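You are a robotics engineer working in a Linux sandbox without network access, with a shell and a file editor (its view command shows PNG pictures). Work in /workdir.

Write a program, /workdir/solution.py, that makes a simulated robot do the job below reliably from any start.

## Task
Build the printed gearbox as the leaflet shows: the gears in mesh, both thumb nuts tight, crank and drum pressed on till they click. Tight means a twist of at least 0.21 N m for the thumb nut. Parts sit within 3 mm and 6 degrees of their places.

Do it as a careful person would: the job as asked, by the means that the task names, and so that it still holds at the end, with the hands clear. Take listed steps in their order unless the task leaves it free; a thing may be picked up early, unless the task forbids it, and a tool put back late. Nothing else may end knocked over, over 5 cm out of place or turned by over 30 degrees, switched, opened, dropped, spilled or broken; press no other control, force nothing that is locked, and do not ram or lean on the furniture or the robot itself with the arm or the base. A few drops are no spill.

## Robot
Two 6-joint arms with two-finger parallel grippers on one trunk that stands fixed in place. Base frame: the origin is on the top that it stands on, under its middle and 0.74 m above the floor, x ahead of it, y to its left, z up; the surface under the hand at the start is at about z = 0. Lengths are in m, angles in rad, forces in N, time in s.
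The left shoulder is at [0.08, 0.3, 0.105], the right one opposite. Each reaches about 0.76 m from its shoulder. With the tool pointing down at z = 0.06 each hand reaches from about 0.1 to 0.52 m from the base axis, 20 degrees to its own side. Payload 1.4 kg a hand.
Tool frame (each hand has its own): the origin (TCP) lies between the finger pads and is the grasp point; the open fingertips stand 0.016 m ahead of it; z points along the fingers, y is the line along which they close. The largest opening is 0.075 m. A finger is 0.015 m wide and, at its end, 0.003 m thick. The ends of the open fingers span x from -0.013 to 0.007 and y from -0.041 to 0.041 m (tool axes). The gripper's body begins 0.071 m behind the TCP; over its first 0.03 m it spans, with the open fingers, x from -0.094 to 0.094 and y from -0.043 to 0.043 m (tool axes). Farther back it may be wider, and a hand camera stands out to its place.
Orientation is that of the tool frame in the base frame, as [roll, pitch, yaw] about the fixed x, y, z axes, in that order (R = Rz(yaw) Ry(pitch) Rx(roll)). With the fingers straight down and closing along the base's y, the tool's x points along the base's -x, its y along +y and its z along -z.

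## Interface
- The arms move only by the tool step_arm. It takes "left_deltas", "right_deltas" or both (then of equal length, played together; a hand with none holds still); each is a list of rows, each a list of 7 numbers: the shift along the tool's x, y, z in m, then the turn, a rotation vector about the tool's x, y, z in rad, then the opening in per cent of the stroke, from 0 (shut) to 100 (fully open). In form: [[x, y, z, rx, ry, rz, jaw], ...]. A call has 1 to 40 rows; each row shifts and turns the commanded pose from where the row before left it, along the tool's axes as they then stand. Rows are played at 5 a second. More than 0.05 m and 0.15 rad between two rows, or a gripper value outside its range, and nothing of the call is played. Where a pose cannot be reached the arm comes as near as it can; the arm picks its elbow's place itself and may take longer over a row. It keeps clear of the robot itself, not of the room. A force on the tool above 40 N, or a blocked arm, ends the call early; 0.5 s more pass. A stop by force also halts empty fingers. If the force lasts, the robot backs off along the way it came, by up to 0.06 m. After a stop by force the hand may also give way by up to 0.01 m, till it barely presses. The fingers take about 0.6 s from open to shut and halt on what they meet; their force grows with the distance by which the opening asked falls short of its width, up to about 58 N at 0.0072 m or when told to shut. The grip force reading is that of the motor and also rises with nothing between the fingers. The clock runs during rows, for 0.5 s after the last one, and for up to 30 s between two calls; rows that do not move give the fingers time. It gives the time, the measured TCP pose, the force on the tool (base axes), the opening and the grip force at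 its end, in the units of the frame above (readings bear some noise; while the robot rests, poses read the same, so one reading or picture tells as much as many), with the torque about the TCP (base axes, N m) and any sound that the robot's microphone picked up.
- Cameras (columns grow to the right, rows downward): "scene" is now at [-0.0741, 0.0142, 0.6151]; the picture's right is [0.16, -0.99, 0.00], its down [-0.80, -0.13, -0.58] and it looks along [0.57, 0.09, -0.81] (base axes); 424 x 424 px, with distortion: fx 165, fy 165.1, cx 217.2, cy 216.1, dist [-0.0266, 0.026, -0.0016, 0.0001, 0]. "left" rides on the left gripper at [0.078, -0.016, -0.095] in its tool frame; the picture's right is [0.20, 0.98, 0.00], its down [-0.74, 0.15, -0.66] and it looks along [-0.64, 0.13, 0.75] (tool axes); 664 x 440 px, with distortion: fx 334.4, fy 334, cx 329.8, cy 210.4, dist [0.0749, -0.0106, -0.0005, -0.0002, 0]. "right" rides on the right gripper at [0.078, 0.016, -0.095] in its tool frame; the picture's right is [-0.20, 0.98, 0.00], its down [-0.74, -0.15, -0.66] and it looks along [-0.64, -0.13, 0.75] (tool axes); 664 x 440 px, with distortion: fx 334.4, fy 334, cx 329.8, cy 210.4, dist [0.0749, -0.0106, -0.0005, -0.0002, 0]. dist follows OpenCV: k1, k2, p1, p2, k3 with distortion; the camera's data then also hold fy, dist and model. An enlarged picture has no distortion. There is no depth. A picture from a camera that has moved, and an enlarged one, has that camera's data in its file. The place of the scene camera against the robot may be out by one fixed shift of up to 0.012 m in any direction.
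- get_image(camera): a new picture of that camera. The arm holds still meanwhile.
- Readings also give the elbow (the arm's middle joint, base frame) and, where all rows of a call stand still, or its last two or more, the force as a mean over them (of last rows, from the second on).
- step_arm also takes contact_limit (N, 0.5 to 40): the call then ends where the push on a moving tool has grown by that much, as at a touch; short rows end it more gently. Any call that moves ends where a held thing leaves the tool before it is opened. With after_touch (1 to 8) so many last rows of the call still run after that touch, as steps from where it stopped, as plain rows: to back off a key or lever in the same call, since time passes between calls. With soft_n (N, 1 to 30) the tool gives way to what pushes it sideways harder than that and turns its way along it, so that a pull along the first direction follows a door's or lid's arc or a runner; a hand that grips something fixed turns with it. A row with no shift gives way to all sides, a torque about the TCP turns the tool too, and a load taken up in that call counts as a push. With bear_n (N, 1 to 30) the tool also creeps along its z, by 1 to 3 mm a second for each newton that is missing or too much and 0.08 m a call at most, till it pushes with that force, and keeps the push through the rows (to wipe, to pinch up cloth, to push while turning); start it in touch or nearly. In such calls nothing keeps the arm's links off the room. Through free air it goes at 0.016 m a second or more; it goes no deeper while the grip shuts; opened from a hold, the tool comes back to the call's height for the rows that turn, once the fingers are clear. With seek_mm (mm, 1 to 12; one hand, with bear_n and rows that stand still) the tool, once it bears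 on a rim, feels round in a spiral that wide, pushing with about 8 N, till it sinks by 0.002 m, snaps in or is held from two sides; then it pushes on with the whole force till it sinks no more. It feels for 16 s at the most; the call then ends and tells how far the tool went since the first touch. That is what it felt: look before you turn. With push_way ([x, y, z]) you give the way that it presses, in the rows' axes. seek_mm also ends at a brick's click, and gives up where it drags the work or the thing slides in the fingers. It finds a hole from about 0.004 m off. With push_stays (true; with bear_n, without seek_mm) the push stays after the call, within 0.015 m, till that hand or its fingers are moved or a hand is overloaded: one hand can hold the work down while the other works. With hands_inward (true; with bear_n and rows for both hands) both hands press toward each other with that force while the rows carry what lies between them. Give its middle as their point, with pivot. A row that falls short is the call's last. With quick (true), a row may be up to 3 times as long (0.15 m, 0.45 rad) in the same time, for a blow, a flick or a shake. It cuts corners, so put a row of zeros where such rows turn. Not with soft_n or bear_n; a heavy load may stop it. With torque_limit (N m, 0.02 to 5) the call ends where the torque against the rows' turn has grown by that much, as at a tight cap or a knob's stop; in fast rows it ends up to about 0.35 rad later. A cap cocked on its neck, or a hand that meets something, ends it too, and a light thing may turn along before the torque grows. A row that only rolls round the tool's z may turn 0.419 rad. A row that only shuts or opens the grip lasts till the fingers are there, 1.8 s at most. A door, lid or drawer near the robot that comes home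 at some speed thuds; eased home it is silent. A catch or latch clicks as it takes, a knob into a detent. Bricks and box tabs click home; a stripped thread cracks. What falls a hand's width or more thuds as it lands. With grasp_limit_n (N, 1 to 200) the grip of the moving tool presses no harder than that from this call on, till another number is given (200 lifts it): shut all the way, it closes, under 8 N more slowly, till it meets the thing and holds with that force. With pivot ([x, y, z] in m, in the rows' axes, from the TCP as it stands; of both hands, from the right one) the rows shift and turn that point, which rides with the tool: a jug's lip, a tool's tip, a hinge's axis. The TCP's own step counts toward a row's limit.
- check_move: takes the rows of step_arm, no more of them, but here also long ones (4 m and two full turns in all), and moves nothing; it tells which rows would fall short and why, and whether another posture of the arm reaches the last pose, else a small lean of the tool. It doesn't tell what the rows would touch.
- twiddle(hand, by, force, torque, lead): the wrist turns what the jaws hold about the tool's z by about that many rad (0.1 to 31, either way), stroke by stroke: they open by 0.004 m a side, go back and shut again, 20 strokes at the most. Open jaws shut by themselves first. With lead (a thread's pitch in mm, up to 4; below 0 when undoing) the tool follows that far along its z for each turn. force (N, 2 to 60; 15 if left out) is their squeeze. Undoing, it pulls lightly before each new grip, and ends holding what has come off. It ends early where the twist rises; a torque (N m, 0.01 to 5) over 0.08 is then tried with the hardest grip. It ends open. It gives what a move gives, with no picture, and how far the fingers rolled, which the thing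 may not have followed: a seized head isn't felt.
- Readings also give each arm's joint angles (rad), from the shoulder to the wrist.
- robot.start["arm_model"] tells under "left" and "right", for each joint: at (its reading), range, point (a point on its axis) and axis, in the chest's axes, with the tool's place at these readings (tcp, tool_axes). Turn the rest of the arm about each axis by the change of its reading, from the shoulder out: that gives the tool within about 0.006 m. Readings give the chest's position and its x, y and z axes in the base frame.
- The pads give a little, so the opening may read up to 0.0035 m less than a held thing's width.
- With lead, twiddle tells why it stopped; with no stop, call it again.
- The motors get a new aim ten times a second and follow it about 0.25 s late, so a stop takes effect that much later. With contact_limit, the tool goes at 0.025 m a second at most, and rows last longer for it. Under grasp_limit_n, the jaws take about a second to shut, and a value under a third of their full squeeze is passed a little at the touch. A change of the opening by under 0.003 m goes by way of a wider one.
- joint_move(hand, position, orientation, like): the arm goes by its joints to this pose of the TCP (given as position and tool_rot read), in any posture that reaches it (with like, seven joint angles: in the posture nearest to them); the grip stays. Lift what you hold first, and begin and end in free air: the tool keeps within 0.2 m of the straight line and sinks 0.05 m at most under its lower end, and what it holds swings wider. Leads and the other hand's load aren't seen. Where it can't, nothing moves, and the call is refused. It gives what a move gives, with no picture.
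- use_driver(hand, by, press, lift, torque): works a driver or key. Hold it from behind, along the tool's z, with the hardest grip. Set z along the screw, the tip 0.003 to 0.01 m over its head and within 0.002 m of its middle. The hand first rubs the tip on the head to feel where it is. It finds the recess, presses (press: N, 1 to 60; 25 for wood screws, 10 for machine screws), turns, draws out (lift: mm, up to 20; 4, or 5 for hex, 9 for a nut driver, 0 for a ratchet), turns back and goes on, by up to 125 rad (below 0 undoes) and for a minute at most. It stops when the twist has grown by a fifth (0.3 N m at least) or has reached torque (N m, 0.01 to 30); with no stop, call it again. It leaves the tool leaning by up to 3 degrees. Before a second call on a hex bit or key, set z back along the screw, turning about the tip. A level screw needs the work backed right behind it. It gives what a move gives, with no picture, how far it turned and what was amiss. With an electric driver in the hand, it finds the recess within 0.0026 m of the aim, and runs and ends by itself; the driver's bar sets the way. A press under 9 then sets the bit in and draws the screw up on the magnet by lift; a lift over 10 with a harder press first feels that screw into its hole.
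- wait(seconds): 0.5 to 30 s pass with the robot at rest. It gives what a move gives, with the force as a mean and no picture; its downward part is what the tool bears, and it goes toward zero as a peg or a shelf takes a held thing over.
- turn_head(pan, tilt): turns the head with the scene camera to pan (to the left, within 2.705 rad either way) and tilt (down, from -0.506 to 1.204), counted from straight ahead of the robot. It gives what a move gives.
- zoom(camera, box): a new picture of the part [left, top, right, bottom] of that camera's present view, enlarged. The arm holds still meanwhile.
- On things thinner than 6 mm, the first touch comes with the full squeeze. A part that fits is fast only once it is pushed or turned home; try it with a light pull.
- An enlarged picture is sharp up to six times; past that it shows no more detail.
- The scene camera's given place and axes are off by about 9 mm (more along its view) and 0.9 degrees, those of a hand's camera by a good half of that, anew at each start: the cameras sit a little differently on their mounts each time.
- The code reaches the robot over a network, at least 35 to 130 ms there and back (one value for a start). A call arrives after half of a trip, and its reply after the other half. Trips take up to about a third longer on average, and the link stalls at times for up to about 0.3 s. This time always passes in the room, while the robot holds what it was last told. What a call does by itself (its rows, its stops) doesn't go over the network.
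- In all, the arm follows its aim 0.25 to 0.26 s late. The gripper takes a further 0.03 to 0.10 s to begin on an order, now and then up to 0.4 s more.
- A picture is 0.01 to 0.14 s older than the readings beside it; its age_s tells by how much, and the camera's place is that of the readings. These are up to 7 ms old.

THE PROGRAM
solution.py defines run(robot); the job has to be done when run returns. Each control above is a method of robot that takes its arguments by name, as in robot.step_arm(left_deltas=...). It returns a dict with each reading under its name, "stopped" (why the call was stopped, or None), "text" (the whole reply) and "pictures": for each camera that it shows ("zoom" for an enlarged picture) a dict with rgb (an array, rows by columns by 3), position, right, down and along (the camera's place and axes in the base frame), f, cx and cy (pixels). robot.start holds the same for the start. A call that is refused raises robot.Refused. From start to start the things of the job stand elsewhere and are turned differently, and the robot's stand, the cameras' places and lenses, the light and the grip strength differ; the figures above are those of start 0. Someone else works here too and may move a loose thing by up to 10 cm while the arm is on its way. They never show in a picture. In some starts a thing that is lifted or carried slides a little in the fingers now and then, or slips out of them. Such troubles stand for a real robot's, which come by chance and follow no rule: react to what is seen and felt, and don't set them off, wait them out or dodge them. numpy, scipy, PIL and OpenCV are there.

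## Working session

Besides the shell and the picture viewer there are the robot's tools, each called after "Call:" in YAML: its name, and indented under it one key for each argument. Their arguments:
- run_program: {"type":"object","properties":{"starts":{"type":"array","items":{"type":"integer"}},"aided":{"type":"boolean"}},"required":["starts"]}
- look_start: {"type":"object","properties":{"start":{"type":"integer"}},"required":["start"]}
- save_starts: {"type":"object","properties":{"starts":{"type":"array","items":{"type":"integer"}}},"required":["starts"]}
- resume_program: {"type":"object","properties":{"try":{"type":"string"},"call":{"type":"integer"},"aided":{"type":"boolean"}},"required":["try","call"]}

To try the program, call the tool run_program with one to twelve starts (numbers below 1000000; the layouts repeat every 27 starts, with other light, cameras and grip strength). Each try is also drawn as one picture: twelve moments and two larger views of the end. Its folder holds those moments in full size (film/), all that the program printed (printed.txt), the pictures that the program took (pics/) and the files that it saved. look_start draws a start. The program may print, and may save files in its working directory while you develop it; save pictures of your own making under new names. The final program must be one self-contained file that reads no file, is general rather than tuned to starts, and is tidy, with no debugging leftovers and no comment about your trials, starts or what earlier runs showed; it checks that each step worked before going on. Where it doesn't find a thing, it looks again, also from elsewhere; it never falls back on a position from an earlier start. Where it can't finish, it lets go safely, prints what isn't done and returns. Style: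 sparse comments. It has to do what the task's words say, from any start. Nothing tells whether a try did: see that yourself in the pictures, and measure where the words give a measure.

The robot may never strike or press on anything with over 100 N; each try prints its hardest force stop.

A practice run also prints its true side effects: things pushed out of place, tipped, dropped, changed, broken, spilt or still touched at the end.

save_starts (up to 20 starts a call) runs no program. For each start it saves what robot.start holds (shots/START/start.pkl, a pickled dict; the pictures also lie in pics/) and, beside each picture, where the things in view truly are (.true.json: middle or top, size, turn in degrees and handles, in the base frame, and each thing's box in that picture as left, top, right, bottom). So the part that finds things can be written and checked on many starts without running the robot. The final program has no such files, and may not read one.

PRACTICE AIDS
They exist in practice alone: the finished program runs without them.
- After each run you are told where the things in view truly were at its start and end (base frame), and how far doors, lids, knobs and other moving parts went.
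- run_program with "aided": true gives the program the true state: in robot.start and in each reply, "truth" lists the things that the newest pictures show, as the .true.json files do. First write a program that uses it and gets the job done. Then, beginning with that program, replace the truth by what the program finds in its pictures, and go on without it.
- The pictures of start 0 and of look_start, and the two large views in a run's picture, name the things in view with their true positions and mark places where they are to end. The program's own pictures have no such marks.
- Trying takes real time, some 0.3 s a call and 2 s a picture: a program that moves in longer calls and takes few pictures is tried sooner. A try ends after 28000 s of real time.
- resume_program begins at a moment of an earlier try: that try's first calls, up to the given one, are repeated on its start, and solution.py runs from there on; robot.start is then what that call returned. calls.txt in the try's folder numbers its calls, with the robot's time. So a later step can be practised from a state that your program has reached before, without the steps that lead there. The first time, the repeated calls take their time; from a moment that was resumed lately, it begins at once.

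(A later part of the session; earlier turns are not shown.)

Call:
run_program:
  starts: [137,141,142,143,144,147,148,149,150,151,152,153]

```text
start 137: the program ran to its end; ended at 1143 s after 730 calls; force stops 0; side effects: none; picture: runs/049_start137/film.png
truly, at the start (base frame, m): gearbox base middle [0.333, 0.077, 0.033], turned -84.0 degrees; pillar middle [0.275, -0.078, 0.017], turned -20.0 degrees; pillar middle [0.399, -0.097, 0.017], turned -90.0 degrees; pillar middle [0.397, -0.182, 0.017], turned 123.0 degrees; pillar middle [0.467, -0.264, 0.017], turned -180.0 degrees; short spacer middle [0.202, -0.248, 0.006], turned 162.0 degrees; short spacer middle [0.079, -0.067, 0.006], turned -113.0 degrees; long spacer middle [0.34, -0.253, 0.011], turned -157.0 degrees; double gear middle [0.225, 0.373, 0.011], turned -79.0 degrees; double gear middle [0.443, 0.387, 0.011], turned 58.0 degrees; input pinion middle [0.492, 0.199, 0.028], turned -80.0 degrees; output gear middle [0.194, 0.102, 0.017], turned 0.0 degrees; gearbox cover middle [0.469, 0.0, 0.004], turned -87.0 degrees; thumb nut middle [0.237, -0.159, 0.007], turned 132.0 degrees; thumb nut middle [0.328, -0.151, 0.007], turned -124.0 degrees; crank middle [0.384, 0.257, 0.015], turned 121.0 degrees
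truly, at the end (base frame, m): gearbox base middle [0.334, 0.077, 0.033], turned -84.0 degrees; pillar middle [0.306, 0.18, 0.029], turned 18.0 degrees; pillar middle [0.327, -0.03, 0.029], turned -174.0 degrees; double gear middle [0.332, 0.096, 0.023], turned -126.0 degrees; double gear middle [0.336, 0.058, 0.034], turned 153.0 degrees; input pinion middle [0.328, 0.134, 0.04], turned 0.0 degrees; output gear middle [0.339, 0.02, 0.051], turned -5.0 degrees; gearbox cover middle [0.334, 0.076, 0.05], turned -84.0 degrees; thumb nut middle [0.306, 0.18, 0.061], turned 27.0 degrees; thumb nut middle [0.361, -0.026, 0.061], turned -124.0 degrees; crank middle [0.329, 0.121, 0.073], turned -84.0 degrees; winding drum middle [0.339, 0.02, 0.067], turned -78.0 degrees; new hot end middle [0.305, -0.33, 0.007], turned -90.0 degrees; print head stand middle [0.315, -0.475, 0.026], turned -90.0 degrees; burnt hot end middle [0.435, -0.365, 0.007], turned -90.0 degrees; cooling fan middle [0.445, -0.45, 0.005], turned -90.0 degrees
Setback: the cover does not go on.
The thumb nut is tight at 0.52 N m.
The thumb nut is tight at 0.60 N m.
The crank has clicked.
Setback: the winding drum slipped out of the fingers.
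The winding drum has clicked.
The gearbox is built.

start 141: the program ran to its end; ended at 1157 s after 675 calls; force stops 0; side effects: none; picture: runs/049_start141/film.png
truly, at the start (base frame, m): gearbox base middle [0.399, 0.055, 0.033], turned 44.0 degrees; pillar middle [0.553, -0.111, 0.017], turned 116.0 degrees; pillar middle [0.22, -0.177, 0.017], turned -157.0 degrees; pillar middle [0.303, -0.273, 0.017], turned 115.0 degrees; pillar middle [0.487, -0.149, 0.017], turned 120.0 degrees; short spacer middle [0.434, -0.144, 0.006], turned -159.0 degrees; short spacer middle [0.202, -0.248, 0.006], turned 136.0 degrees; long spacer middle [0.164, -0.188, 0.011], turned 0.0 degrees; double gear middle [0.456, 0.233, 0.011], turned -35.0 degrees; double gear middle [0.226, 0.25, 0.011], turned 110.0 degrees; input pinion middle [0.376, 0.29, 0.028], turned 136.0 degrees; output gear middle [0.253, 0.373, 0.017], turned 123.0 degrees; gearbox cover middle [0.168, 0.05, 0.004], turned 123.0 degrees; thumb nut middle [0.293, -0.21, 0.007], turned -3.0 degrees; thumb nut middle [0.382, -0.179, 0.007], turned -33.0 degrees; crank middle [0.282, -0.131, 0.015], turned 173.0 degrees
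truly, at the end (base frame, m): gearbox base middle [0.399, 0.055, 0.033], turned 44.0 degrees; pillar middle [0.462, 0.14, 0.029], turned 35.0 degrees; pillar middle [0.312, -0.006, 0.029], turned -162.0 degrees; pillar middle [0.336, -0.03, 0.029], turned 158.0 degrees; double gear middle [0.413, 0.068, 0.034], turned -14.0 degrees; double gear middle [0.385, 0.042, 0.023], turned 122.0 degrees; input pinion middle [0.358, 0.015, 0.04], turned 106.0 degrees; output gear middle [0.44, 0.095, 0.051], turned 36.0 degrees; gearbox cover middle [0.399, 0.055, 0.05], turned -136.0 degrees; thumb nut middle [0.463, 0.14, 0.061], turned -31.0 degrees; thumb nut middle [0.335, -0.03, 0.061], turned -60.0 degrees; crank middle [0.366, 0.024, 0.073], turned 45.0 degrees; winding drum middle [0.44, 0.095, 0.067], turned 62.0 degrees; new hot end middle [0.305, -0.33, 0.007], turned -90.0 degrees; burnt hot end middle [0.435, -0.365, 0.007], turned -90.0 degrees; print head stand middle [0.315, -0.475, 0.026], turned -90.0 degrees
Setback: the cover slipped out of the fingers.
The thumb nut is tight at 0.51 N m.
The thumb nut is tight at 0.53 N m.
The crank has clicked.
The winding drum has clicked.
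The gearbox is built.

start 142: the program ran to its end; ended at 970 s after 589 calls; force stops 0; side effects: none; picture: runs/049_start142/film.png
truly, at the start (base frame, m): gearbox base middle [0.334, 0.058, 0.033], turned -88.0 degrees; pillar middle [0.164, -0.028, 0.017], turned 106.0 degrees; pillar middle [0.191, -0.132, 0.017], turned 108.0 degrees; pillar middle [0.387, -0.307, 0.017], turned -79.0 degrees; pillar middle [0.422, -0.288, 0.017], turned 174.0 degrees; short spacer middle [0.446, -0.241, 0.006], turned 68.0 degrees; short spacer middle [0.505, -0.15, 0.006], turned -2.0 degrees; long spacer middle [0.443, -0.104, 0.011], turned -162.0 degrees; double gear middle [0.215, 0.123, 0.011], turned -81.0 degrees; double gear middle [0.281, 0.256, 0.011], turned 166.0 degrees; input pinion middle [0.201, 0.048, 0.028], turned 120.0 degrees; output gear middle [0.427, 0.251, 0.017], turned -172.0 degrees; gearbox cover middle [0.456, 0.061, 0.004], turned -94.0 degrees; thumb nut middle [0.234, -0.161, 0.007], turned 0.0 degrees; thumb nut middle [0.376, -0.135, 0.007], turned -57.0 degrees; crank middle [0.357, 0.249, 0.015], turned -119.0 degrees
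truly, at the end (base frame, m): gearbox base middle [0.334, 0.058, 0.033], turned -88.0 degrees; pillar middle [0.313, 0.162, 0.029], turned 125.0 degrees; pillar middle [0.32, -0.048, 0.029], turned -116.0 degrees; double gear middle [0.333, 0.077, 0.023], turned -94.0 degrees; double gear middle [0.334, 0.039, 0.034], turned 114.0 degrees; input pinion middle [0.331, 0.115, 0.04], turned 175.0 degrees; output gear middle [0.336, 0.001, 0.051], turned -81.0 degrees; gearbox cover middle [0.334, 0.057, 0.05], turned -88.0 degrees; thumb nut middle [0.313, 0.162, 0.061], turned 2.0 degrees; thumb nut middle [0.354, -0.047, 0.061], turned -42.0 degrees; crank middle [0.332, 0.103, 0.073], turned -88.0 degrees; winding drum middle [0.336, 0.001, 0.067], turned 92.0 degrees; new hot end middle [0.305, -0.33, 0.007], turned -90.0 degrees; print head stand middle [0.315, -0.475, 0.026], turned -90.0 degrees; burnt hot end middle [0.435, -0.365, 0.007], turned -90.0 degrees
The thumb nut is tight at 0.53 N m.
The thumb nut is tight at 0.48 N m.
The crank has clicked.
The winding drum has clicked.
The gearbox is built.

start 143: the program ran to its end; ended at 977 s after 581 calls; force stops 0; side effects: none; picture: runs/049_start143/film.png
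truly, at the start (base frame, m): gearbox base middle [0.321, 0.183, 0.033], turned -87.0 degrees; pillar middle [0.344, 0.015, 0.017], turned -152.0 degrees; pillar middle [0.415, -0.073, 0.017], turned -178.0 degrees; pillar middle [0.173, -0.024, 0.017], turned -162.0 degrees; pillar middle [0.426, -0.193, 0.017], turned -158.0 degrees; long spacer middle [0.188, -0.106, 0.011], turned 152.0 degrees; double gear middle [0.183, 0.301, 0.011], turned -61.0 degrees; input pinion middle [0.429, 0.489, 0.028], turned -95.0 degrees; output gear middle [0.203, 0.118, 0.017], turned -55.0 degrees; gearbox cover middle [0.453, 0.162, 0.004], turned -81.0 degrees; thumb nut middle [0.383, -0.119, 0.007], turned 54.0 degrees; thumb nut middle [0.356, -0.042, 0.007], turned 1.0 degrees; crank middle [0.384, 0.408, 0.015], turned 28.0 degrees; burnt hot end middle [0.435, -0.265, 0.007], turned -90.0 degrees; cooling fan middle [0.445, -0.35, 0.005], turned -90.0 degrees; print head stand middle [0.315, -0.375, 0.026], turned -90.0 degrees
truly, at the end (base frame, m): gearbox base middle [0.321, 0.183, 0.033], turned -87.0 degrees; pillar middle [0.299, 0.286, 0.029], turned -159.0 degrees; pillar middle [0.31, 0.077, 0.029], turned -87.0 degrees; double gear middle [0.322, 0.164, 0.034], turned -177.0 degrees; double gear middle [0.321, 0.202, 0.023], turned 57.0 degrees; input pinion middle [0.318, 0.24, 0.04], turned 20.0 degrees; output gear middle [0.324, 0.126, 0.051], turned 31.0 degrees; gearbox cover middle [0.321, 0.183, 0.05], turned -87.0 degrees; thumb nut middle [0.344, 0.079, 0.061], turned 56.0 degrees; thumb nut middle [0.299, 0.287, 0.061], turned -12.0 degrees; crank middle [0.319, 0.228, 0.073], turned -88.0 degrees; winding drum middle [0.324, 0.126,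 0.067], turned -171.0 degrees; print head stand middle [0.315, -0.375, 0.026], turned -90.0 degrees; new hot end middle [0.305, -0.23, 0.007], turned -90.0 degrees; burnt hot end middle [0.435, -0.265, 0.007], turned -90.0 degrees; cooling fan middle [0.445, -0.35, 0.005], turned -90.0 degrees
The thumb nut is tight at 0.69 N m.
The thumb nut is tight at 0.46 N m.
The crank has clicked.
The winding drum has clicked.
The gearbox is built.

start 144: the program ran to its end; ended at 1167 s after 714 calls; force stops 0; side effects: none; picture: runs/049_start144/film.png
truly, at the start (base frame, m): gearbox base middle [0.289, 0.114, 0.033], turned -97.0 degrees; pillar middle [0.095, 0.075, 0.017], turned -168.0 degrees; pillar middle [0.528, -0.03, 0.017], turned -163.0 degrees; pillar middle [0.243, -0.097, 0.017], turned 173.0 degrees; pillar middle [0.391, 0.209, 0.017], turned -166.0 degrees; short spacer middle [0.076, -0.169, 0.006], turned 42.0 degrees; long spacer middle [0.098, 0.024, 0.011], turned 55.0 degrees; double gear middle [0.158, 0.314, 0.011], turned -28.0 degrees; double gear middle [0.173, 0.175, 0.011], turned 55.0 degrees; input pinion middle [0.153, 0.085, 0.028], turned -49.0 degrees; output gear middle [0.275, 0.402, 0.017], turned 53.0 degrees; gearbox cover middle [0.401, -0.067, 0.004], turned -91.0 degrees; thumb nut middle [0.149, -0.101, 0.007], turned -17.0 degrees; thumb nut middle [0.353, -0.266, 0.007], turned 169.0 degrees; crank middle [0.25, 0.327, 0.015], turned -28.0 degrees; winding drum middle [0.387, 0.341, 0.009], turned 127.0 degrees
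truly, at the end (base frame, m): gearbox base middle [0.29, 0.113, 0.033], turned -96.0 degrees; pillar middle [0.284, 0.22, 0.029], turned -117.0 degrees; pillar middle [0.262, 0.01, 0.029], turned -162.0 degrees; pillar middle [0.317, 0.216, 0.029], turned -166.0 degrees; double gear middle [0.288, 0.095, 0.034], turned -168.0 degrees; double gear middle [0.292, 0.132, 0.023], turned 84.0 degrees; input pinion middle [0.296, 0.17, 0.04], turned -60.0 degrees; output gear middle [0.284, 0.057, 0.051], turned 121.0 degrees; gearbox cover middle [0.289, 0.114, 0.05], turned 84.0 degrees; thumb nut middle [0.284, 0.22, 0.061], turned -12.0 degrees; thumb nut middle [0.296, 0.007, 0.061], turned -171.0 degrees; crank middle [0.294, 0.158, 0.073], turned -96.0 degrees; winding drum middle [0.284, 0.057, 0.067], turned 79.0 degrees; new hot end middle [0.255, -0.28, 0.007], turned -90.0 degrees; burnt hot end middle [0.385, -0.315, 0.007], turned -90.0 degrees; print head stand middle [0.265, -0.425, 0.026], turned -90.0 degrees
Setback: the base is not where it was.
Setback: the base is not where it was.
The thumb nut is tight at 0.55 N m.
The thumb nut is tight at 0.74 N m.
The crank has clicked.
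The winding drum has clicked.
The gearbox is built.

start 147: the program ran to its end; ended at 918 s after 667 calls; force stops 0; side effects: none; picture: runs/049_start147/film.png
truly, at the start (base frame, m): gearbox base middle [0.227, 0.069, 0.033], turned 166.0 degrees; pillar middle [0.227, -0.204, 0.017], turned -35.0 degrees; pillar middle [0.189, -0.186, 0.017], turned 172.0 degrees; pillar middle [0.387, -0.217, 0.017], turned 0.0 degrees; pillar middle [0.261, -0.079, 0.017], turned -87.0 degrees; short spacer middle [0.491, 0.084, 0.006], turned 179.0 degrees; long spacer middle [0.179, -0.115, 0.011], turned 155.0 degrees; double gear middle [0.307, 0.223, 0.011], turned -75.0 degrees; double gear middle [0.383, 0.335, 0.011], turned -89.0 degrees; input pinion middle [0.26, 0.385, 0.028], turned -89.0 degrees; output gear middle [0.392, 0.214, 0.017], turned 106.0 degrees; gearbox cover middle [0.42, 0.027, 0.004], turned -85.0 degrees; thumb nut middle [0.289, -0.154, 0.007], turned 150.0 degrees; thumb nut middle [0.307, -0.055, 0.007], turned 140.0 degrees; crank middle [0.168, 0.217, 0.015], turned 127.0 degrees; winding drum middle [0.486, 0.272, 0.009], turned -25.0 degrees
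truly, at the end (base frame, m): gearbox base middle [0.227, 0.069, 0.033], turned 166.0 degrees; pillar middle [0.129, 0.111, 0.029], turned 56.0 degrees; pillar middle [0.121, 0.078, 0.029], turned 167.0 degrees; pillar middle [0.325, 0.028, 0.029], turned 76.0 degrees; short spacer middle [0.208, 0.074, 0.018], turned -146.0 degrees; double gear middle [0.245, 0.065, 0.023], turned -92.0 degrees; double gear middle [0.209, 0.074, 0.034], turned -101.0 degrees; input pinion middle [0.282, 0.056, 0.04], turned 179.0 degrees; output gear middle [0.172, 0.083, 0.051], turned 65.0 degrees; gearbox cover middle [0.226, 0.07, 0.05], turned -14.0 degrees; thumb nut middle [0.27, -0.095, 0.007], turned 158.0 degrees; thumb nut middle [0.333, 0.06, 0.061], turned 108.0 degrees; crank middle [0.168, 0.217, 0.015], turned 127.0 degrees; winding drum middle [0.486, 0.272, 0.009], turned -25.0 degrees; new hot end middle [0.305, -0.33, 0.007], turned -90.0 degrees; burnt hot end middle [0.435, -0.365, 0.007], turned -90.0 degrees
The thumb nut is tight at 0.53 N m.
Setback: the base is not where it was.
Setback: the base is not to be seen.
Setback: the base is not to be seen.
Setback: the base is not to be seen.
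Setback: the base is not to be seen.
Setback: the base is not to be seen.
Setback: the base is not to be seen.
Setback: the base is not to be seen.
Setback: the base is not to be seen.
Setback: the base is not to be seen.
Setback: the base is not to be seen.
Setback: the base is not to be seen.
Setback: the base is not to be seen.
Setback: the base is not to be seen.
Given up: the base is not to be seen. Not done: thumb nut on threaded 2, crank on A, winding drum on D

start 148: the program ran to its end; ended at 1060 s after 618 calls; force stops 0; side effects: none; picture: runs/049_start148/film.png
truly, at the start (base frame, m): gearbox base middle [0.201, 0.166, 0.033], turned -90.0 degrees; pillar middle [0.343, 0.033, 0.017], turned -118.0 degrees; pillar middle [0.281, -0.039, 0.017], turned -115.0 degrees; pillar middle [0.108, 0.111, 0.017], turned 6.0 degrees; pillar middle [0.37, 0.125, 0.017], turned -7.0 degrees; short spacer middle [0.092, -0.024, 0.006], turned -173.0 degrees; short spacer middle [0.185, -0.071, 0.006], turned 167.0 degrees; long spacer middle [0.397, 0.088, 0.011], turned -67.0 degrees; input pinion middle [-0.021, 0.303, 0.028], turned 4.0 degrees; output gear middle [0.001, 0.16, 0.017], turned -135.0 degrees; gearbox cover middle [0.309, 0.187, 0.004], turned -94.0 degrees; thumb nut middle [0.315, -0.092, 0.007], turned 57.0 degrees; thumb nut middle [0.455, 0.008, 0.007], turned -10.0 degrees; crank middle [0.385, 0.434, 0.015], turned 82.0 degrees; winding drum middle [0.343, 0.366, 0.009], turned 24.0 degrees; gearbox leaflet middle [0.529, 0.288, 0.133], turned -91.0 degrees
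truly, at the end (base frame, m): gearbox base middle [0.202, 0.166, 0.033], turned -90.0 degrees; pillar middle [0.186, 0.061, 0.029], turned -106.0 degrees; pillar middle [0.184, 0.271, 0.029], turned 25.0 degrees; double gear middle [0.202, 0.147, 0.034], turned 39.0 degrees; double gear middle [0.202, 0.185, 0.023], turned -23.0 degrees; input pinion middle [0.201, 0.223, 0.04], turned -6.0 degrees; output gear middle [0.202, 0.109, 0.051], turned 81.0 degrees; gearbox cover middle [0.201, 0.166, 0.05], turned -90.0 degrees; thumb nut middle [0.184, 0.271, 0.061], turned 25.0 degrees; thumb nut middle [0.219, 0.061, 0.061], turned 35.0 degrees; crank middle [0.201, 0.211, 0.073], turned -90.0 degrees; winding drum middle [0.202, 0.109, 0.067], turned -27.0 degrees; burnt hot end middle [0.335, -0.265, 0.007], turned -90.0 degrees; print head stand middle [0.215, -0.375, 0.026], turned -90.0 degrees; new hot end middle [0.205, -0.23, 0.007], turned -90.0 degrees; cooling fan middle [0.345, -0.35, 0.005], turned -90.0 degrees
The thumb nut is tight at 0.53 N m.
The thumb nut is tight at 0.48 N m.
The crank has clicked.
The winding drum has clicked.
The gearbox is built.

start 149: the program ran to its end; ended at 1535 s after 971 calls; force stops 0; side effects: none; picture: runs/049_start149/film.png
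truly, at the start (base frame, m): gearbox base middle [0.312, -0.032, 0.033], turned 82.0 degrees; pillar middle [0.23, -0.247, 0.017], turned -95.0 degrees; pillar middle [0.48, -0.239, 0.017], turned -13.0 degrees; pillar middle [0.375, -0.286, 0.017], turned -163.0 degrees; pillar middle [0.509, 0.034, 0.017], turned -132.0 degrees; short spacer middle [0.506, -0.082, 0.006], turned 155.0 degrees; long spacer middle [0.219, 0.082, 0.011], turned -172.0 degrees; double gear middle [0.132, -0.129, 0.011], turned 161.0 degrees; double gear middle [0.428, 0.377, 0.011], turned -105.0 degrees; output gear middle [0.36, 0.174, 0.017], turned 102.0 degrees; gearbox cover middle [0.441, 0.078, 0.004], turned -90.0 degrees; thumb nut middle [0.209, -0.146, 0.007], turned -85.0 degrees; thumb nut middle [0.354, -0.222, 0.007], turned 17.0 degrees; crank middle [0.354, 0.347, 0.015], turned -36.0 degrees; winding drum middle [0.186, 0.141, 0.009], turned -171.0 degrees; burnt hot end middle [0.435, -0.365, 0.007], turned -90.0 degrees
truly, at the end (base frame, m): gearbox base middle [0.313, -0.033, 0.033], turned 82.0 degrees; pillar middle [0.282, -0.134, 0.029], turned 46.0 degrees; pillar middle [0.311, 0.074, 0.029], turned 134.0 degrees; double gear middle [0.31, -0.052, 0.023], turned 112.0 degrees; double gear middle [0.316, -0.014, 0.034], turned -20.0 degrees; input pinion middle [0.305, -0.089, 0.04], turned 58.0 degrees; output gear middle [0.321, 0.024, 0.051], turned 77.0 degrees; gearbox cover middle [0.313, -0.033, 0.05], turned -98.0 degrees; thumb nut middle [0.311, 0.074, 0.061], turned 22.0 degrees; thumb nut middle [0.315, -0.139, 0.061], turned 31.0 degrees; crank middle [0.307, -0.077, 0.073], turned 82.0 degrees; winding drum middle [0.321, 0.024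, 0.067], turned -101.0 degrees; new hot end middle [0.305, -0.33, 0.007], turned -90.0 degrees; print head stand middle [0.315, -0.475, 0.026], turned -90.0 degrees; burnt hot end middle [0.435, -0.365, 0.007], turned -90.0 degrees
Setback: the base is not where it was.
Setback: the base is not where it was.
Setback: the pillar does not go on.
Setback: the base is not where it was.
Setback: the cover does not go on.
Setback: the cover does not go on.
The thumb nut is tight at 0.46 N m.
The thumb nut is tight at 0.59 N m.
The crank has clicked.
The winding drum has clicked.
The gearbox is built.

start 150: the program ran to its end; ended at 860 s after 634 calls; force stops 0; side effects: none; picture: runs/049_start150/film.png
truly, at the start (base frame, m): gearbox base middle [0.208, 0.066, 0.033], turned 176.0 degrees; pillar middle [0.397, -0.029, 0.017], turned 53.0 degrees; pillar middle [0.38, 0.042, 0.017], turned 33.0 degrees; pillar middle [0.304, -0.107, 0.017], turned 127.0 degrees; pillar middle [0.239, -0.137, 0.017], turned -58.0 degrees; short spacer middle [0.391, -0.225, 0.006], turned 50.0 degrees; long spacer middle [0.386, 0.13, 0.011], turned -122.0 degrees; double gear middle [0.24, 0.253, 0.011], turned -78.0 degrees; double gear middle [0.392, 0.293, 0.011], turned -118.0 degrees; input pinion middle [0.319, 0.197, 0.028], turned -65.0 degrees; output gear middle [0.487, 0.263, 0.017], turned 55.0 degrees; gearbox cover middle [0.473, 0.061, 0.004], turned -87.0 degrees; thumb nut middle [0.216, -0.048, 0.007], turned -94.0 degrees; thumb nut middle [0.541, -0.133, 0.007], turned 89.0 degrees; crank middle [0.275, 0.321, 0.015], turned -23.0 degrees; winding drum middle [0.39, 0.213, 0.009], turned -21.0 degrees
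truly, at the end (base frame, m): gearbox base middle [0.208, 0.066, 0.033], turned 176.0 degrees; pillar middle [0.105, 0.091, 0.029], turned 160.0 degrees; pillar middle [0.103, 0.057, 0.029], turned -84.0 degrees; long spacer middle [0.152, 0.071, 0.023], turned 167.0 degrees; double gear middle [0.19, 0.067, 0.034], turned -7.0 degrees; double gear middle [0.227, 0.065, 0.023], turned -108.0 degrees; input pinion middle [0.265, 0.062, 0.04], turned 164.0 degrees; output gear middle [0.151, 0.071, 0.051], turned 123.0 degrees; gearbox cover middle [0.208, 0.067, 0.05], turned -4.0 degrees; thumb nut middle [0.314, 0.075, 0.061], turned -171.0 degrees; thumb nut middle [0.225, -0.068, 0.007], turned 120.0 degrees; crank middle [0.275, 0.321, 0.015], turned -23.0 degrees; winding drum middle [0.39, 0.213, 0.009], turned -21.0 degrees; new hot end middle [0.305, -0.28, 0.007], turned -90.0 degrees; print head stand middle [0.315, -0.425, 0.026], turned -90.0 degrees; burnt hot end middle [0.435, -0.315, 0.007], turned -90.0 degrees
The thumb nut is tight at 0.56 N m.
Setback: the base is not where it was.
Setback: the base is not to be seen.
Setback: the base is not to be seen.
Setback: the base is not to be seen.
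Setback: the base is not to be seen.
Setback: the base is not to be seen.
Setback: the base is not to be seen.
Setback: the base is not to be seen.
Setback: the base is not to be seen.
Setback: the base is not to be seen.
Setback: the base is not to be seen.
Setback: the base is not to be seen.
Setback: the base is not to be seen.
Setback: the base is not to be seen.
Given up: the base is not to be seen. Not done: thumb nut on threaded 2, crank on A, winding drum on D

start 151: the program ran to its end; ended at 994 s after 600 calls; force stops 0; side effects: none; picture: runs/049_start151/film.png
truly, at the start (base frame, m): gearbox base middle [0.338, 0.229, 0.033], turned -91.0 degrees; pillar middle [0.19, 0.199, 0.017], turned -113.0 degrees; pillar middle [0.43, 0.016, 0.017], turned -116.0 degrees; pillar middle [0.302, 0.061, 0.017], turned -129.0 degrees; pillar middle [0.258, 0.109, 0.017], turned 92.0 degrees; short spacer middle [0.072, 0.034, 0.006], turned -128.0 degrees; long spacer middle [0.178, 0.243, 0.011], turned -27.0 degrees; double gear middle [0.394, 0.542, 0.011], turned -35.0 degrees; input pinion middle [0.496, 0.208, 0.028], turned 111.0 degrees; output gear middle [0.332, 0.419, 0.017], turned -12.0 degrees; gearbox cover middle [0.43, 0.235, 0.004], turned -90.0 degrees; thumb nut middle [0.344, -0.01, 0.007], turned -24.0 degrees; thumb nut middle [0.496, 0.113, 0.007], turned 51.0 degrees; crank middle [0.153, 0.594, 0.015], turned -58.0 degrees; winding drum middle [0.483, 0.466, 0.009], turned -176.0 degrees; clamp nut middle [0.445, -0.32, 0.007], turned -90.0 degrees
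truly, at the end (base frame, m): gearbox base middle [0.338, 0.228, 0.033], turned -91.0 degrees; pillar middle [0.322, 0.334, 0.029], turned -131.0 degrees; pillar middle [0.319, 0.123, 0.029], turned -84.0 degrees; long spacer middle [0.336, 0.171, 0.023], turned -11.0 degrees; double gear middle [0.337, 0.21, 0.034], turned -76.0 degrees; double gear middle [0.338, 0.247, 0.023], turned -85.0 degrees; input pinion middle [0.338, 0.286, 0.04], turned 77.0 degrees; output gear middle [0.337, 0.171, 0.051], turned 10.0 degrees; gearbox cover middle [0.337, 0.229, 0.05], turned -91.0 degrees; thumb nut middle [0.322, 0.334, 0.061], turned -30.0 degrees; thumb nut middle [0.353, 0.123, 0.061], turned 88.0 degrees; crank middle [0.338, 0.273, 0.073], turned -91.0 degrees; winding drum middle [0.337, 0.171, 0.067], turned -67.0 degrees; print head stand middle [0.315, -0.275, 0.026], turned -90.0 degrees; new hot end middle [0.305, -0.13, 0.007], turned -90.0 degrees; clamp nut middle [0.445, -0.32, 0.007], turned -90.0 degrees
The thumb nut is tight at 0.54 N m.
The thumb nut is tight at 0.47 N m.
The crank has clicked.
The winding drum has clicked.
The gearbox is built.

start 152: the program ran to its end; ended at 1230 s after 783 calls; force stops 0; side effects: none; picture: runs/049_start152/film.png
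truly, at the start (base frame, m): gearbox base middle [0.333, 0.082, 0.033], turned -77.0 degrees; pillar middle [0.221, -0.034, 0.017], turned -51.0 degrees; pillar middle [0.189, -0.094, 0.017], turned 14.0 degrees; pillar middle [0.311, -0.204, 0.017], turned 101.0 degrees; pillar middle [0.224, -0.188, 0.017], turned 123.0 degrees; short spacer middle [0.151, 0.035, 0.006], turned -155.0 degrees; long spacer middle [0.123, -0.165, 0.011], turned -51.0 degrees; double gear middle [0.163, 0.137, 0.011], turned -171.0 degrees; double gear middle [0.169, 0.224, 0.011], turned 140.0 degrees; input pinion middle [0.205, 0.357, 0.028], turned -63.0 degrees; output gear middle [0.31, 0.273, 0.017], turned 55.0 degrees; gearbox cover middle [0.528, -0.152, 0.004], turned 24.0 degrees; thumb nut middle [0.369, -0.159, 0.007], turned 13.0 degrees; thumb nut middle [0.268, -0.116, 0.007], turned 113.0 degrees; crank middle [0.472, 0.304, 0.015], turned 63.0 degrees; winding drum middle [0.448, 0.064, 0.009], turned -171.0 degrees
truly, at the end (base frame, m): gearbox base middle [0.334, 0.082, 0.033], turned -77.0 degrees; pillar middle [0.294, 0.18, 0.029], turned 45.0 degrees; pillar middle [0.34, -0.025, 0.029], turned 166.0 degrees; double gear middle [0.33, 0.1, 0.023], turned -155.0 degrees; double gear middle [0.338, 0.063, 0.034], turned 52.0 degrees; input pinion middle [0.321, 0.137, 0.04], turned -65.0 degrees; output gear middle [0.347, 0.026, 0.051], turned 74.0 degrees; gearbox cover middle [0.334, 0.082, 0.05], turned 103.0 degrees; thumb nut middle [0.374, -0.017, 0.061], turned 23.0 degrees; thumb nut middle [0.294, 0.18, 0.061], turned 69.0 degrees; crank middle [0.324, 0.125, 0.073], turned -77.0 degrees; winding drum middle [0.347, 0.026, 0.067], turned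 -92.0 degrees; new hot end middle [0.305, -0.33, 0.007], turned -90.0 degrees; burnt hot end middle [0.435, -0.365, 0.007], turned -90.0 degrees; print head stand middle [0.315, -0.475, 0.026], turned -90.0 degrees
Setback: the cover slipped out of the fingers.
Setback: the thumb nut slipped out of the fingers.
The thumb nut is tight at 0.47 N m.
The thumb nut is tight at 0.52 N m.
The crank has clicked.
The winding drum has clicked.
The gearbox is built.

start 153: the program ran to its end; ended at 1007 s after 578 calls; force stops 0; side effects: none; picture: runs/049_start153/film.png
truly, at the start (base frame, m): gearbox base middle [0.282, -0.03, 0.033], turned 96.0 degrees; pillar middle [0.567, -0.147, 0.017], turned -31.0 degrees; pillar middle [0.228, -0.267, 0.017], turned -148.0 degrees; pillar middle [0.263, -0.207, 0.017], turned 86.0 degrees; pillar middle [0.423, -0.271, 0.017], turned -19.0 degrees; short spacer middle [0.386, -0.205, 0.006], turned 174.0 degrees; long spacer middle [0.493, -0.193, 0.011], turned 56.0 degrees; double gear middle [0.188, 0.199, 0.011], turned 5.0 degrees; double gear middle [0.385, 0.245, 0.011], turned -60.0 degrees; input pinion middle [0.483, 0.278, 0.028], turned 111.0 degrees; output gear middle [0.255, 0.303, 0.017], turned -95.0 degrees; gearbox cover middle [0.446, 0.021, 0.004], turned 97.0 degrees; thumb nut middle [0.13, 0.077, 0.007], turned -99.0 degrees; thumb nut middle [0.491, -0.14, 0.007], turned 40.0 degrees; crank middle [0.171, -0.006, 0.015], turned -126.0 degrees; winding drum middle [0.43, 0.393, 0.009], turned -110.0 degrees
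truly, at the end (base frame, m): gearbox base middle [0.283, -0.03, 0.033], turned 96.0 degrees; pillar middle [0.255, 0.073, 0.029], turned -17.0 degrees; pillar middle [0.277, -0.136, 0.029], turned 18.0 degrees; double gear middle [0.285, -0.049, 0.023], turned 12.0 degrees; double gear middle [0.281, -0.011, 0.034], turned -114.0 degrees; input pinion middle [0.289, -0.087, 0.04], turned 85.0 degrees; output gear middle [0.277, 0.027, 0.051], turned -159.0 degrees; gearbox cover middle [0.283, -0.03, 0.05], turned 96.0 degrees; thumb nut middle [0.311, -0.132, 0.061], turned -126.0 degrees; thumb nut middle [0.255, 0.073, 0.061], turned -15.0 degrees; crank middle [0.288, -0.075, 0.073], turned 96.0 degrees; winding drum middle [0.277, 0.027, 0.067], turned -21.0 degrees; new hot end middle [0.305, -0.33, 0.007], turned -90.0 degrees; print head stand middle [0.315, -0.475, 0.026], turned -90.0 degrees; burnt hot end middle [0.435, -0.365, 0.007], turned -90.0 degrees
The thumb nut is tight at 0.49 N m.
The thumb nut is tight at 0.50 N m.
The crank has clicked.
The winding drum has clicked.
The gearbox is built.
```

```bash
cd /workdir; cp -r src dev/src_049; for s in 147 150; do grep -n "not where it was" -B8 -A6 runs/049_start$s/log.txt | cut -c1-200; echo; done; grep -h "fingers" runs/049_*/log.txt | grep -v TROUBLE | cut -c1-100
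```

```text
271-[464 768s]   sight thumb nut score 0.93 share 0.93 moved [-3.7  1.6  0.1] (276.8 -156.9 0.1 yaw -7.4 lean 0.5) no truth
272-[466 769s]   sight thumb nut score 0.94 share 0.90 moved [-0.6  0.6  0. ] (276.3 -156.3 0.1 yaw -7.3 lean 0.6) no truth
273-[467 772s]   grasp miss [0.3 0.4 0.9]
274-[468 773s]   gap 26.70 of 28
275-[470 775s]   travel right stops 2 lack 0.00
276-[472 778s]   held thumb nut share 0.87 n 178 support 0.35 moved [ 0.2 -0.8  0.3 -0.2  0.2 -0.2] lean 1.23 no truth
277-[473 778s]   base right sigma [0.4 0.4 0.5 1.8 2.  1.5] share 0.33 support 0.26 n 164 miss [ 0.2 -0.1 -0.1  0.3  1.1  2. ]
278-[473 778s]   base right sigma [ 0.4  0.4  4.8 16.  16.   1.5] share 0.32 support 0.23 n 159 miss [ 0.2  0.  -0.2  0.3  1.3  2.3]
279:[473 778s] TROUBLE Trouble('the base is not where it was') 
280-[474 778s]   travel left stops 2 lack 0.00
281-[476 781s]   travel right stops 2 lack 0.00
282-[487 786s] TROUBLE Trouble('the base is not to be seen') 
283-[488 786s]   travel left stops 2 lack 0.00
284-[490 793s]   travel right stops 2 lack 0.00
285-[501 794s] TROUBLE Trouble('the base is not to be seen') 

267-[427 705s]   sight thumb nut score 0.95 share 0.89 moved [-0.2  1.6 -0.2] (545.0 -106.7 -5.0 yaw -7.1 lean 0.3) no truth
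268-[429 706s]   sight thumb nut score 0.95 share 0.87 moved [ 0.1 -0.5  0.2] (545.6 -107.1 -2.7 yaw -7.0 lean 0.4) no truth
269-[434 713s]   grasp miss [-1.2  0.   0.3]
270-[435 714s]   gap 26.20 of 28
271-[437 716s]   travel right stops 2 lack 0.00
272-[439 721s]   held thumb nut share 0.83 n 185 support 0.36 moved [-0.1 -0.6  0.7  0.6  0.1  0.6] lean 0.94 no truth
273-[440 721s]   base right sigma [0.5 0.4 0.5 1.8 2.2 1.7] share 0.42 support 0.36 n 164 miss [ 0.4 -0.2 -0.3  0.5  1.9  1.7]
274-[440 721s]   base right sigma [ 0.5  0.4  4.8 16.  16.   1.7] share 0.41 support 0.36 n 166 miss [ 0.5 -0.3 -0.3  0.   1.9  1.6]
275:[440 721s] TROUBLE Trouble('the base is not where it was') 
276-[441 721s]   travel left stops 2 lack 0.00
277-[443 723s]   travel right stops 2 lack 0.00
278-[454 728s] TROUBLE Trouble('the base is not to be seen') 
279-[455 728s]   travel left stops 2 lack 0.00
280-[457 734s]   travel right stops 2 lack 0.00
281-[468 736s] TROUBLE Trouble('the base is not to be seen') 

[15 15s]   fingers right 0.79 [0.2 3.2 2.6]
[26 32s]   fingers left 0.78 [-3.4 -1.1  8.4]
[15 14s]   fingers right 0.67 [ 3.3 -5.  13.6]
[26 34s]   fingers left 0.79 [-4.6 -0.5  7.2]
[15 14s]   fingers right 0.84 [ 1.8  1.7 -3.7]
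[26 31s]   fingers left 0.66 [ 0.2  5.  14.2]
[15 14s]   fingers right 0.82 [-9.6  2.8  6.6]
[26 30s]   fingers left 0.71 [ 7.6 -5.4 -5. ]
[15 15s]   fingers right 0.77 [-10.9  -6.1  12.1]
[26 35s]   fingers left 0.70 [-8.4 -0.3  9. ]
[15 16s]   fingers right 0.77 [ 0.7 -1.9 -1.7]
[26 38s]   fingers left 0.79 [-6.7  4.9  3.9]
[15 15s]   fingers right 0.69 [-0.9 -0.3  4.8]
[26 35s]   fingers left 0.79 [ 1.1  0.4 -3.2]
[15 14s]   fingers right 0.83 [-12.8  -0.9   8.2]
[26 34s]   fingers left 0.85 [-9.1 -2.4  5. ]
[15 16s]   fingers right 0.70 [ 11.3   1.6 -11.4]
[26 37s]   fingers left 0.81 [-0.9 -1.5  1.8]
[15 15s]   fingers right 0.65 [-3.2 -0.6  3.1]
[26 32s]   fingers left 0.77 [ 0.4 -1.6  4.4]
[15 15s]   fingers right 0.63 [ 7.6 -5.2  7. ]
[26 33s]   fingers left 0.78 [-0.9 -1.9  6.1]
[15 14s]   fingers right 0.83 [4.7 5.1 0.7]
[26 32s]   fingers left 0.82 [-10.1  -1.4   8. ]
```

```bash
cd /workdir; for s in 144 149; do grep -n "not where it was" -B6 -A5 runs/049_start$s/log.txt | cut -c1-200; echo; done
```

```text
255-[389 528s]   grasp miss [-0.4 -0.7 -0.3]
256-[390 529s]   gap 54.90 of 56
257-[392 530s]   travel right stops 3 lack 0.00
258-[394 536s]   held cover share 0.96 n 123 support 0.50 moved [-0.5  0.4 -0.2  0.4 -0.1 -0.7] lean 0.41 no truth
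259-[395 536s]   base right sigma [0.4 0.5 0.5 2.1 2.  1.9] share 0.90 support 0.45 n 43 miss [ 0.1  0.4 -0.5 -2.2  2.1  3.3]
260-[395 536s]   base right sigma [ 0.4  0.5  4.8 16.  16.   1.9] share 0.90 support 0.41 n 43 miss [ 0.1 -0.1 -1.1 -4.4  4.4  0.3]
261:[395 536s] TROUBLE Trouble('the base is not where it was') 
262-[396 536s]   travel left stops 2 lack 0.00
263-[398 538s]   travel right stops 2 lack 0.00
264-[409 542s] base from afar (287.8 111.4 0.0 yaw -97.2 lean 0.0) no truth
265-[410 542s]   travel right stops 2 lack 0.00
266-[412 551s]   held cover share 0.96 n 124 support 0.51 moved [ 0.  -0.1 -0.   0.1 -0.  -0.1] lean 0.64 no truth
267-[413 551s]   base right sigma [0.5 0.5 0.7 2.5 2.5 1.9] share 0.88 support 0.41 n 46 miss [ 0.1  0.4 -0.6 -1.6  3.1  3.2]
268-[413 551s]   base right sigma [ 0.5  0.5  4.8 16.1 16.1  1.9] share 0.88 support 0.48 n 48 miss [ 0.2 -0.2 -1.2 -3.5  5.5  0.1]
269:[413 551s] TROUBLE Trouble('the base is not where it was') 
270-[414 551s]   travel left stops 2 lack 0.00
271-[416 553s]   travel right stops 2 lack 0.00
272-[427 558s] base from afar (287.7 111.4 0.0 yaw -97.2 lean 0.0) no truth
273-[427 558s] SET DOWN cover (330.0 -135.0 0.0 yaw 48.0 lean 0.0) cost 9.58 tool tilt 16.29 will lie (330.0 -135.0 0.0 yaw 48.0 lean 0.0)
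274-[428 558s]   travel right stops 2 lack 0.00

10-[24 30s]   travel left stops 2 lack 0.00
11-[26 34s]   fingers left 0.85 [-9.1 -2.4  5. ]
12-[26 34s]   base left sigma [ 5.2  6.1  5.7 40.2 36.2 37. ] share 0.82 support 0.27 n 186 miss [  0.4   6.4   1.1 -35.1  -4.5  10.4]
13-[27 34s]   travel left stops 2 lack 0.00
14-[29 39s]   base left sigma [1.3 1.2 0.8 4.7 3.8 6.9] share 0.75 support 0.19 n 220 miss [-0.3 -0.4  0.2  2.   6.2 -1. ]
15-[29 39s]   base left sigma [ 1.3  1.2  4.8 16.5 16.3  6.9] share 0.78 support 0.10 n 238 miss [-0.2 -0.1  0.  -6.4  6.3 -0.9]
16:[29 39s] TROUBLE Trouble('the base is not where it was') 
17-[30 39s]   travel left stops 2 lack 0.00
18-[32 43s]   base left sigma [ 1.3  1.3  6.7 22.4 22.4  6.3] share 0.63 support 0.39 n 262 miss [-1.8 -0.6 -0.4 -0.9 13.9  5.3]
19-[33 43s]   travel left stops 2 lack 0.00
20-[35 50s]   base left sigma [1.1 1.1 0.7 4.  3.9 2.6] share 0.94 support 0.51 n 323 miss [-0.7  0.6 -0.3 -0.1 -3.6  0.6]
21-[35 50s]   stock cover 0.94 (446.1 74.0 0.0 yaw 89.8 lean 0.0) no truth
--
202-[283 406s]   grasp miss [-0.2  1.1 -1.5]
203-[284 407s]   gap 14.10 of 16
204-[286 409s]   travel right stops 2 lack 0.00
205-[288 411s]   held pillar share 0.80 n 81 support 0.51 moved [-0.6 -0.4  0.1  0.3  0.1  1.1] lean 0.43 no truth
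206-[289 411s]   base right sigma [0.5 0.5 0.8 3.  3.3 1.8] share 0.12 support 0.13 n 66 miss [-0.  -0.   0.1 -4.5 -0.6 -0.7]
207-[289 411s]   base right sigma [ 0.5  0.5  4.8 16.1 16.2  1.8] share 0.36 support 0.46 n 167 miss [  0.1   0.1   0.1  -4.7 -13.   -0.5]
208:[289 411s] TROUBLE Trouble('the base is not where it was') 
209-[290 411s]   travel left stops 2 lack 0.00
210-[292 414s]   travel right stops 2 lack 0.00
211-[303 418s] base from afar (312.6 -32.4 0.0 yaw 82.5 lean 0.0) no truth
212-[304 418s]   travel right stops 2 lack 0.00
213-[306 435s]   held pillar share 0.77 n 71 support 0.43 moved [ 0.4 -0.   1.7 -0.1  0.1  0.1] lean 0.62 no truth
--
305-[476 658s]   lower 47.50 height 56.08 [ 0.2  0.3 53.9] F [-3.8  5.  18.6]
306-[477 660s] TROUBLE Trouble('the pillar does not go on') 
307-[478 660s]   travel left stops 2 lack 0.00
308-[480 662s]   held pillar share 0.78 n 88 support 0.41 moved [ 0.   1.9  2.9 -1.4  0.1  0.3] lean 1.81 no truth
309-[481 662s]   base left sigma [0.6 0.5 0.7 2.7 2.9 2.5] share 0.82 support 0.22 n 120 miss [ 0.1  0.2  0.4  0.8 -4.5 -1.4]
310-[481 662s]   base left sigma [ 0.6  0.5  4.8 16.1 16.1  2.5] share 0.82 support 0.23 n 125 miss [-0.   0.1  0.4  0.8 -4.7 -1.7]
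311:[481 662s] TROUBLE Trouble('the base is not where it was') 
312-[482 662s]   travel left stops 2 lack 0.00
313-[484 666s]   travel right stops 2 lack 0.00
314-[495 667s] base from afar (311.5 -33.5 0.0 yaw 82.5 lean 0.0) no truth
315-[496 667s]   travel left stops 2 lack 0.00
316-[498 679s]   held pillar share 0.92 n 101 support 0.53 moved [ 0.2 -0.4  0.5 -0.1  0.   0.2] lean 0.92 no truth
```

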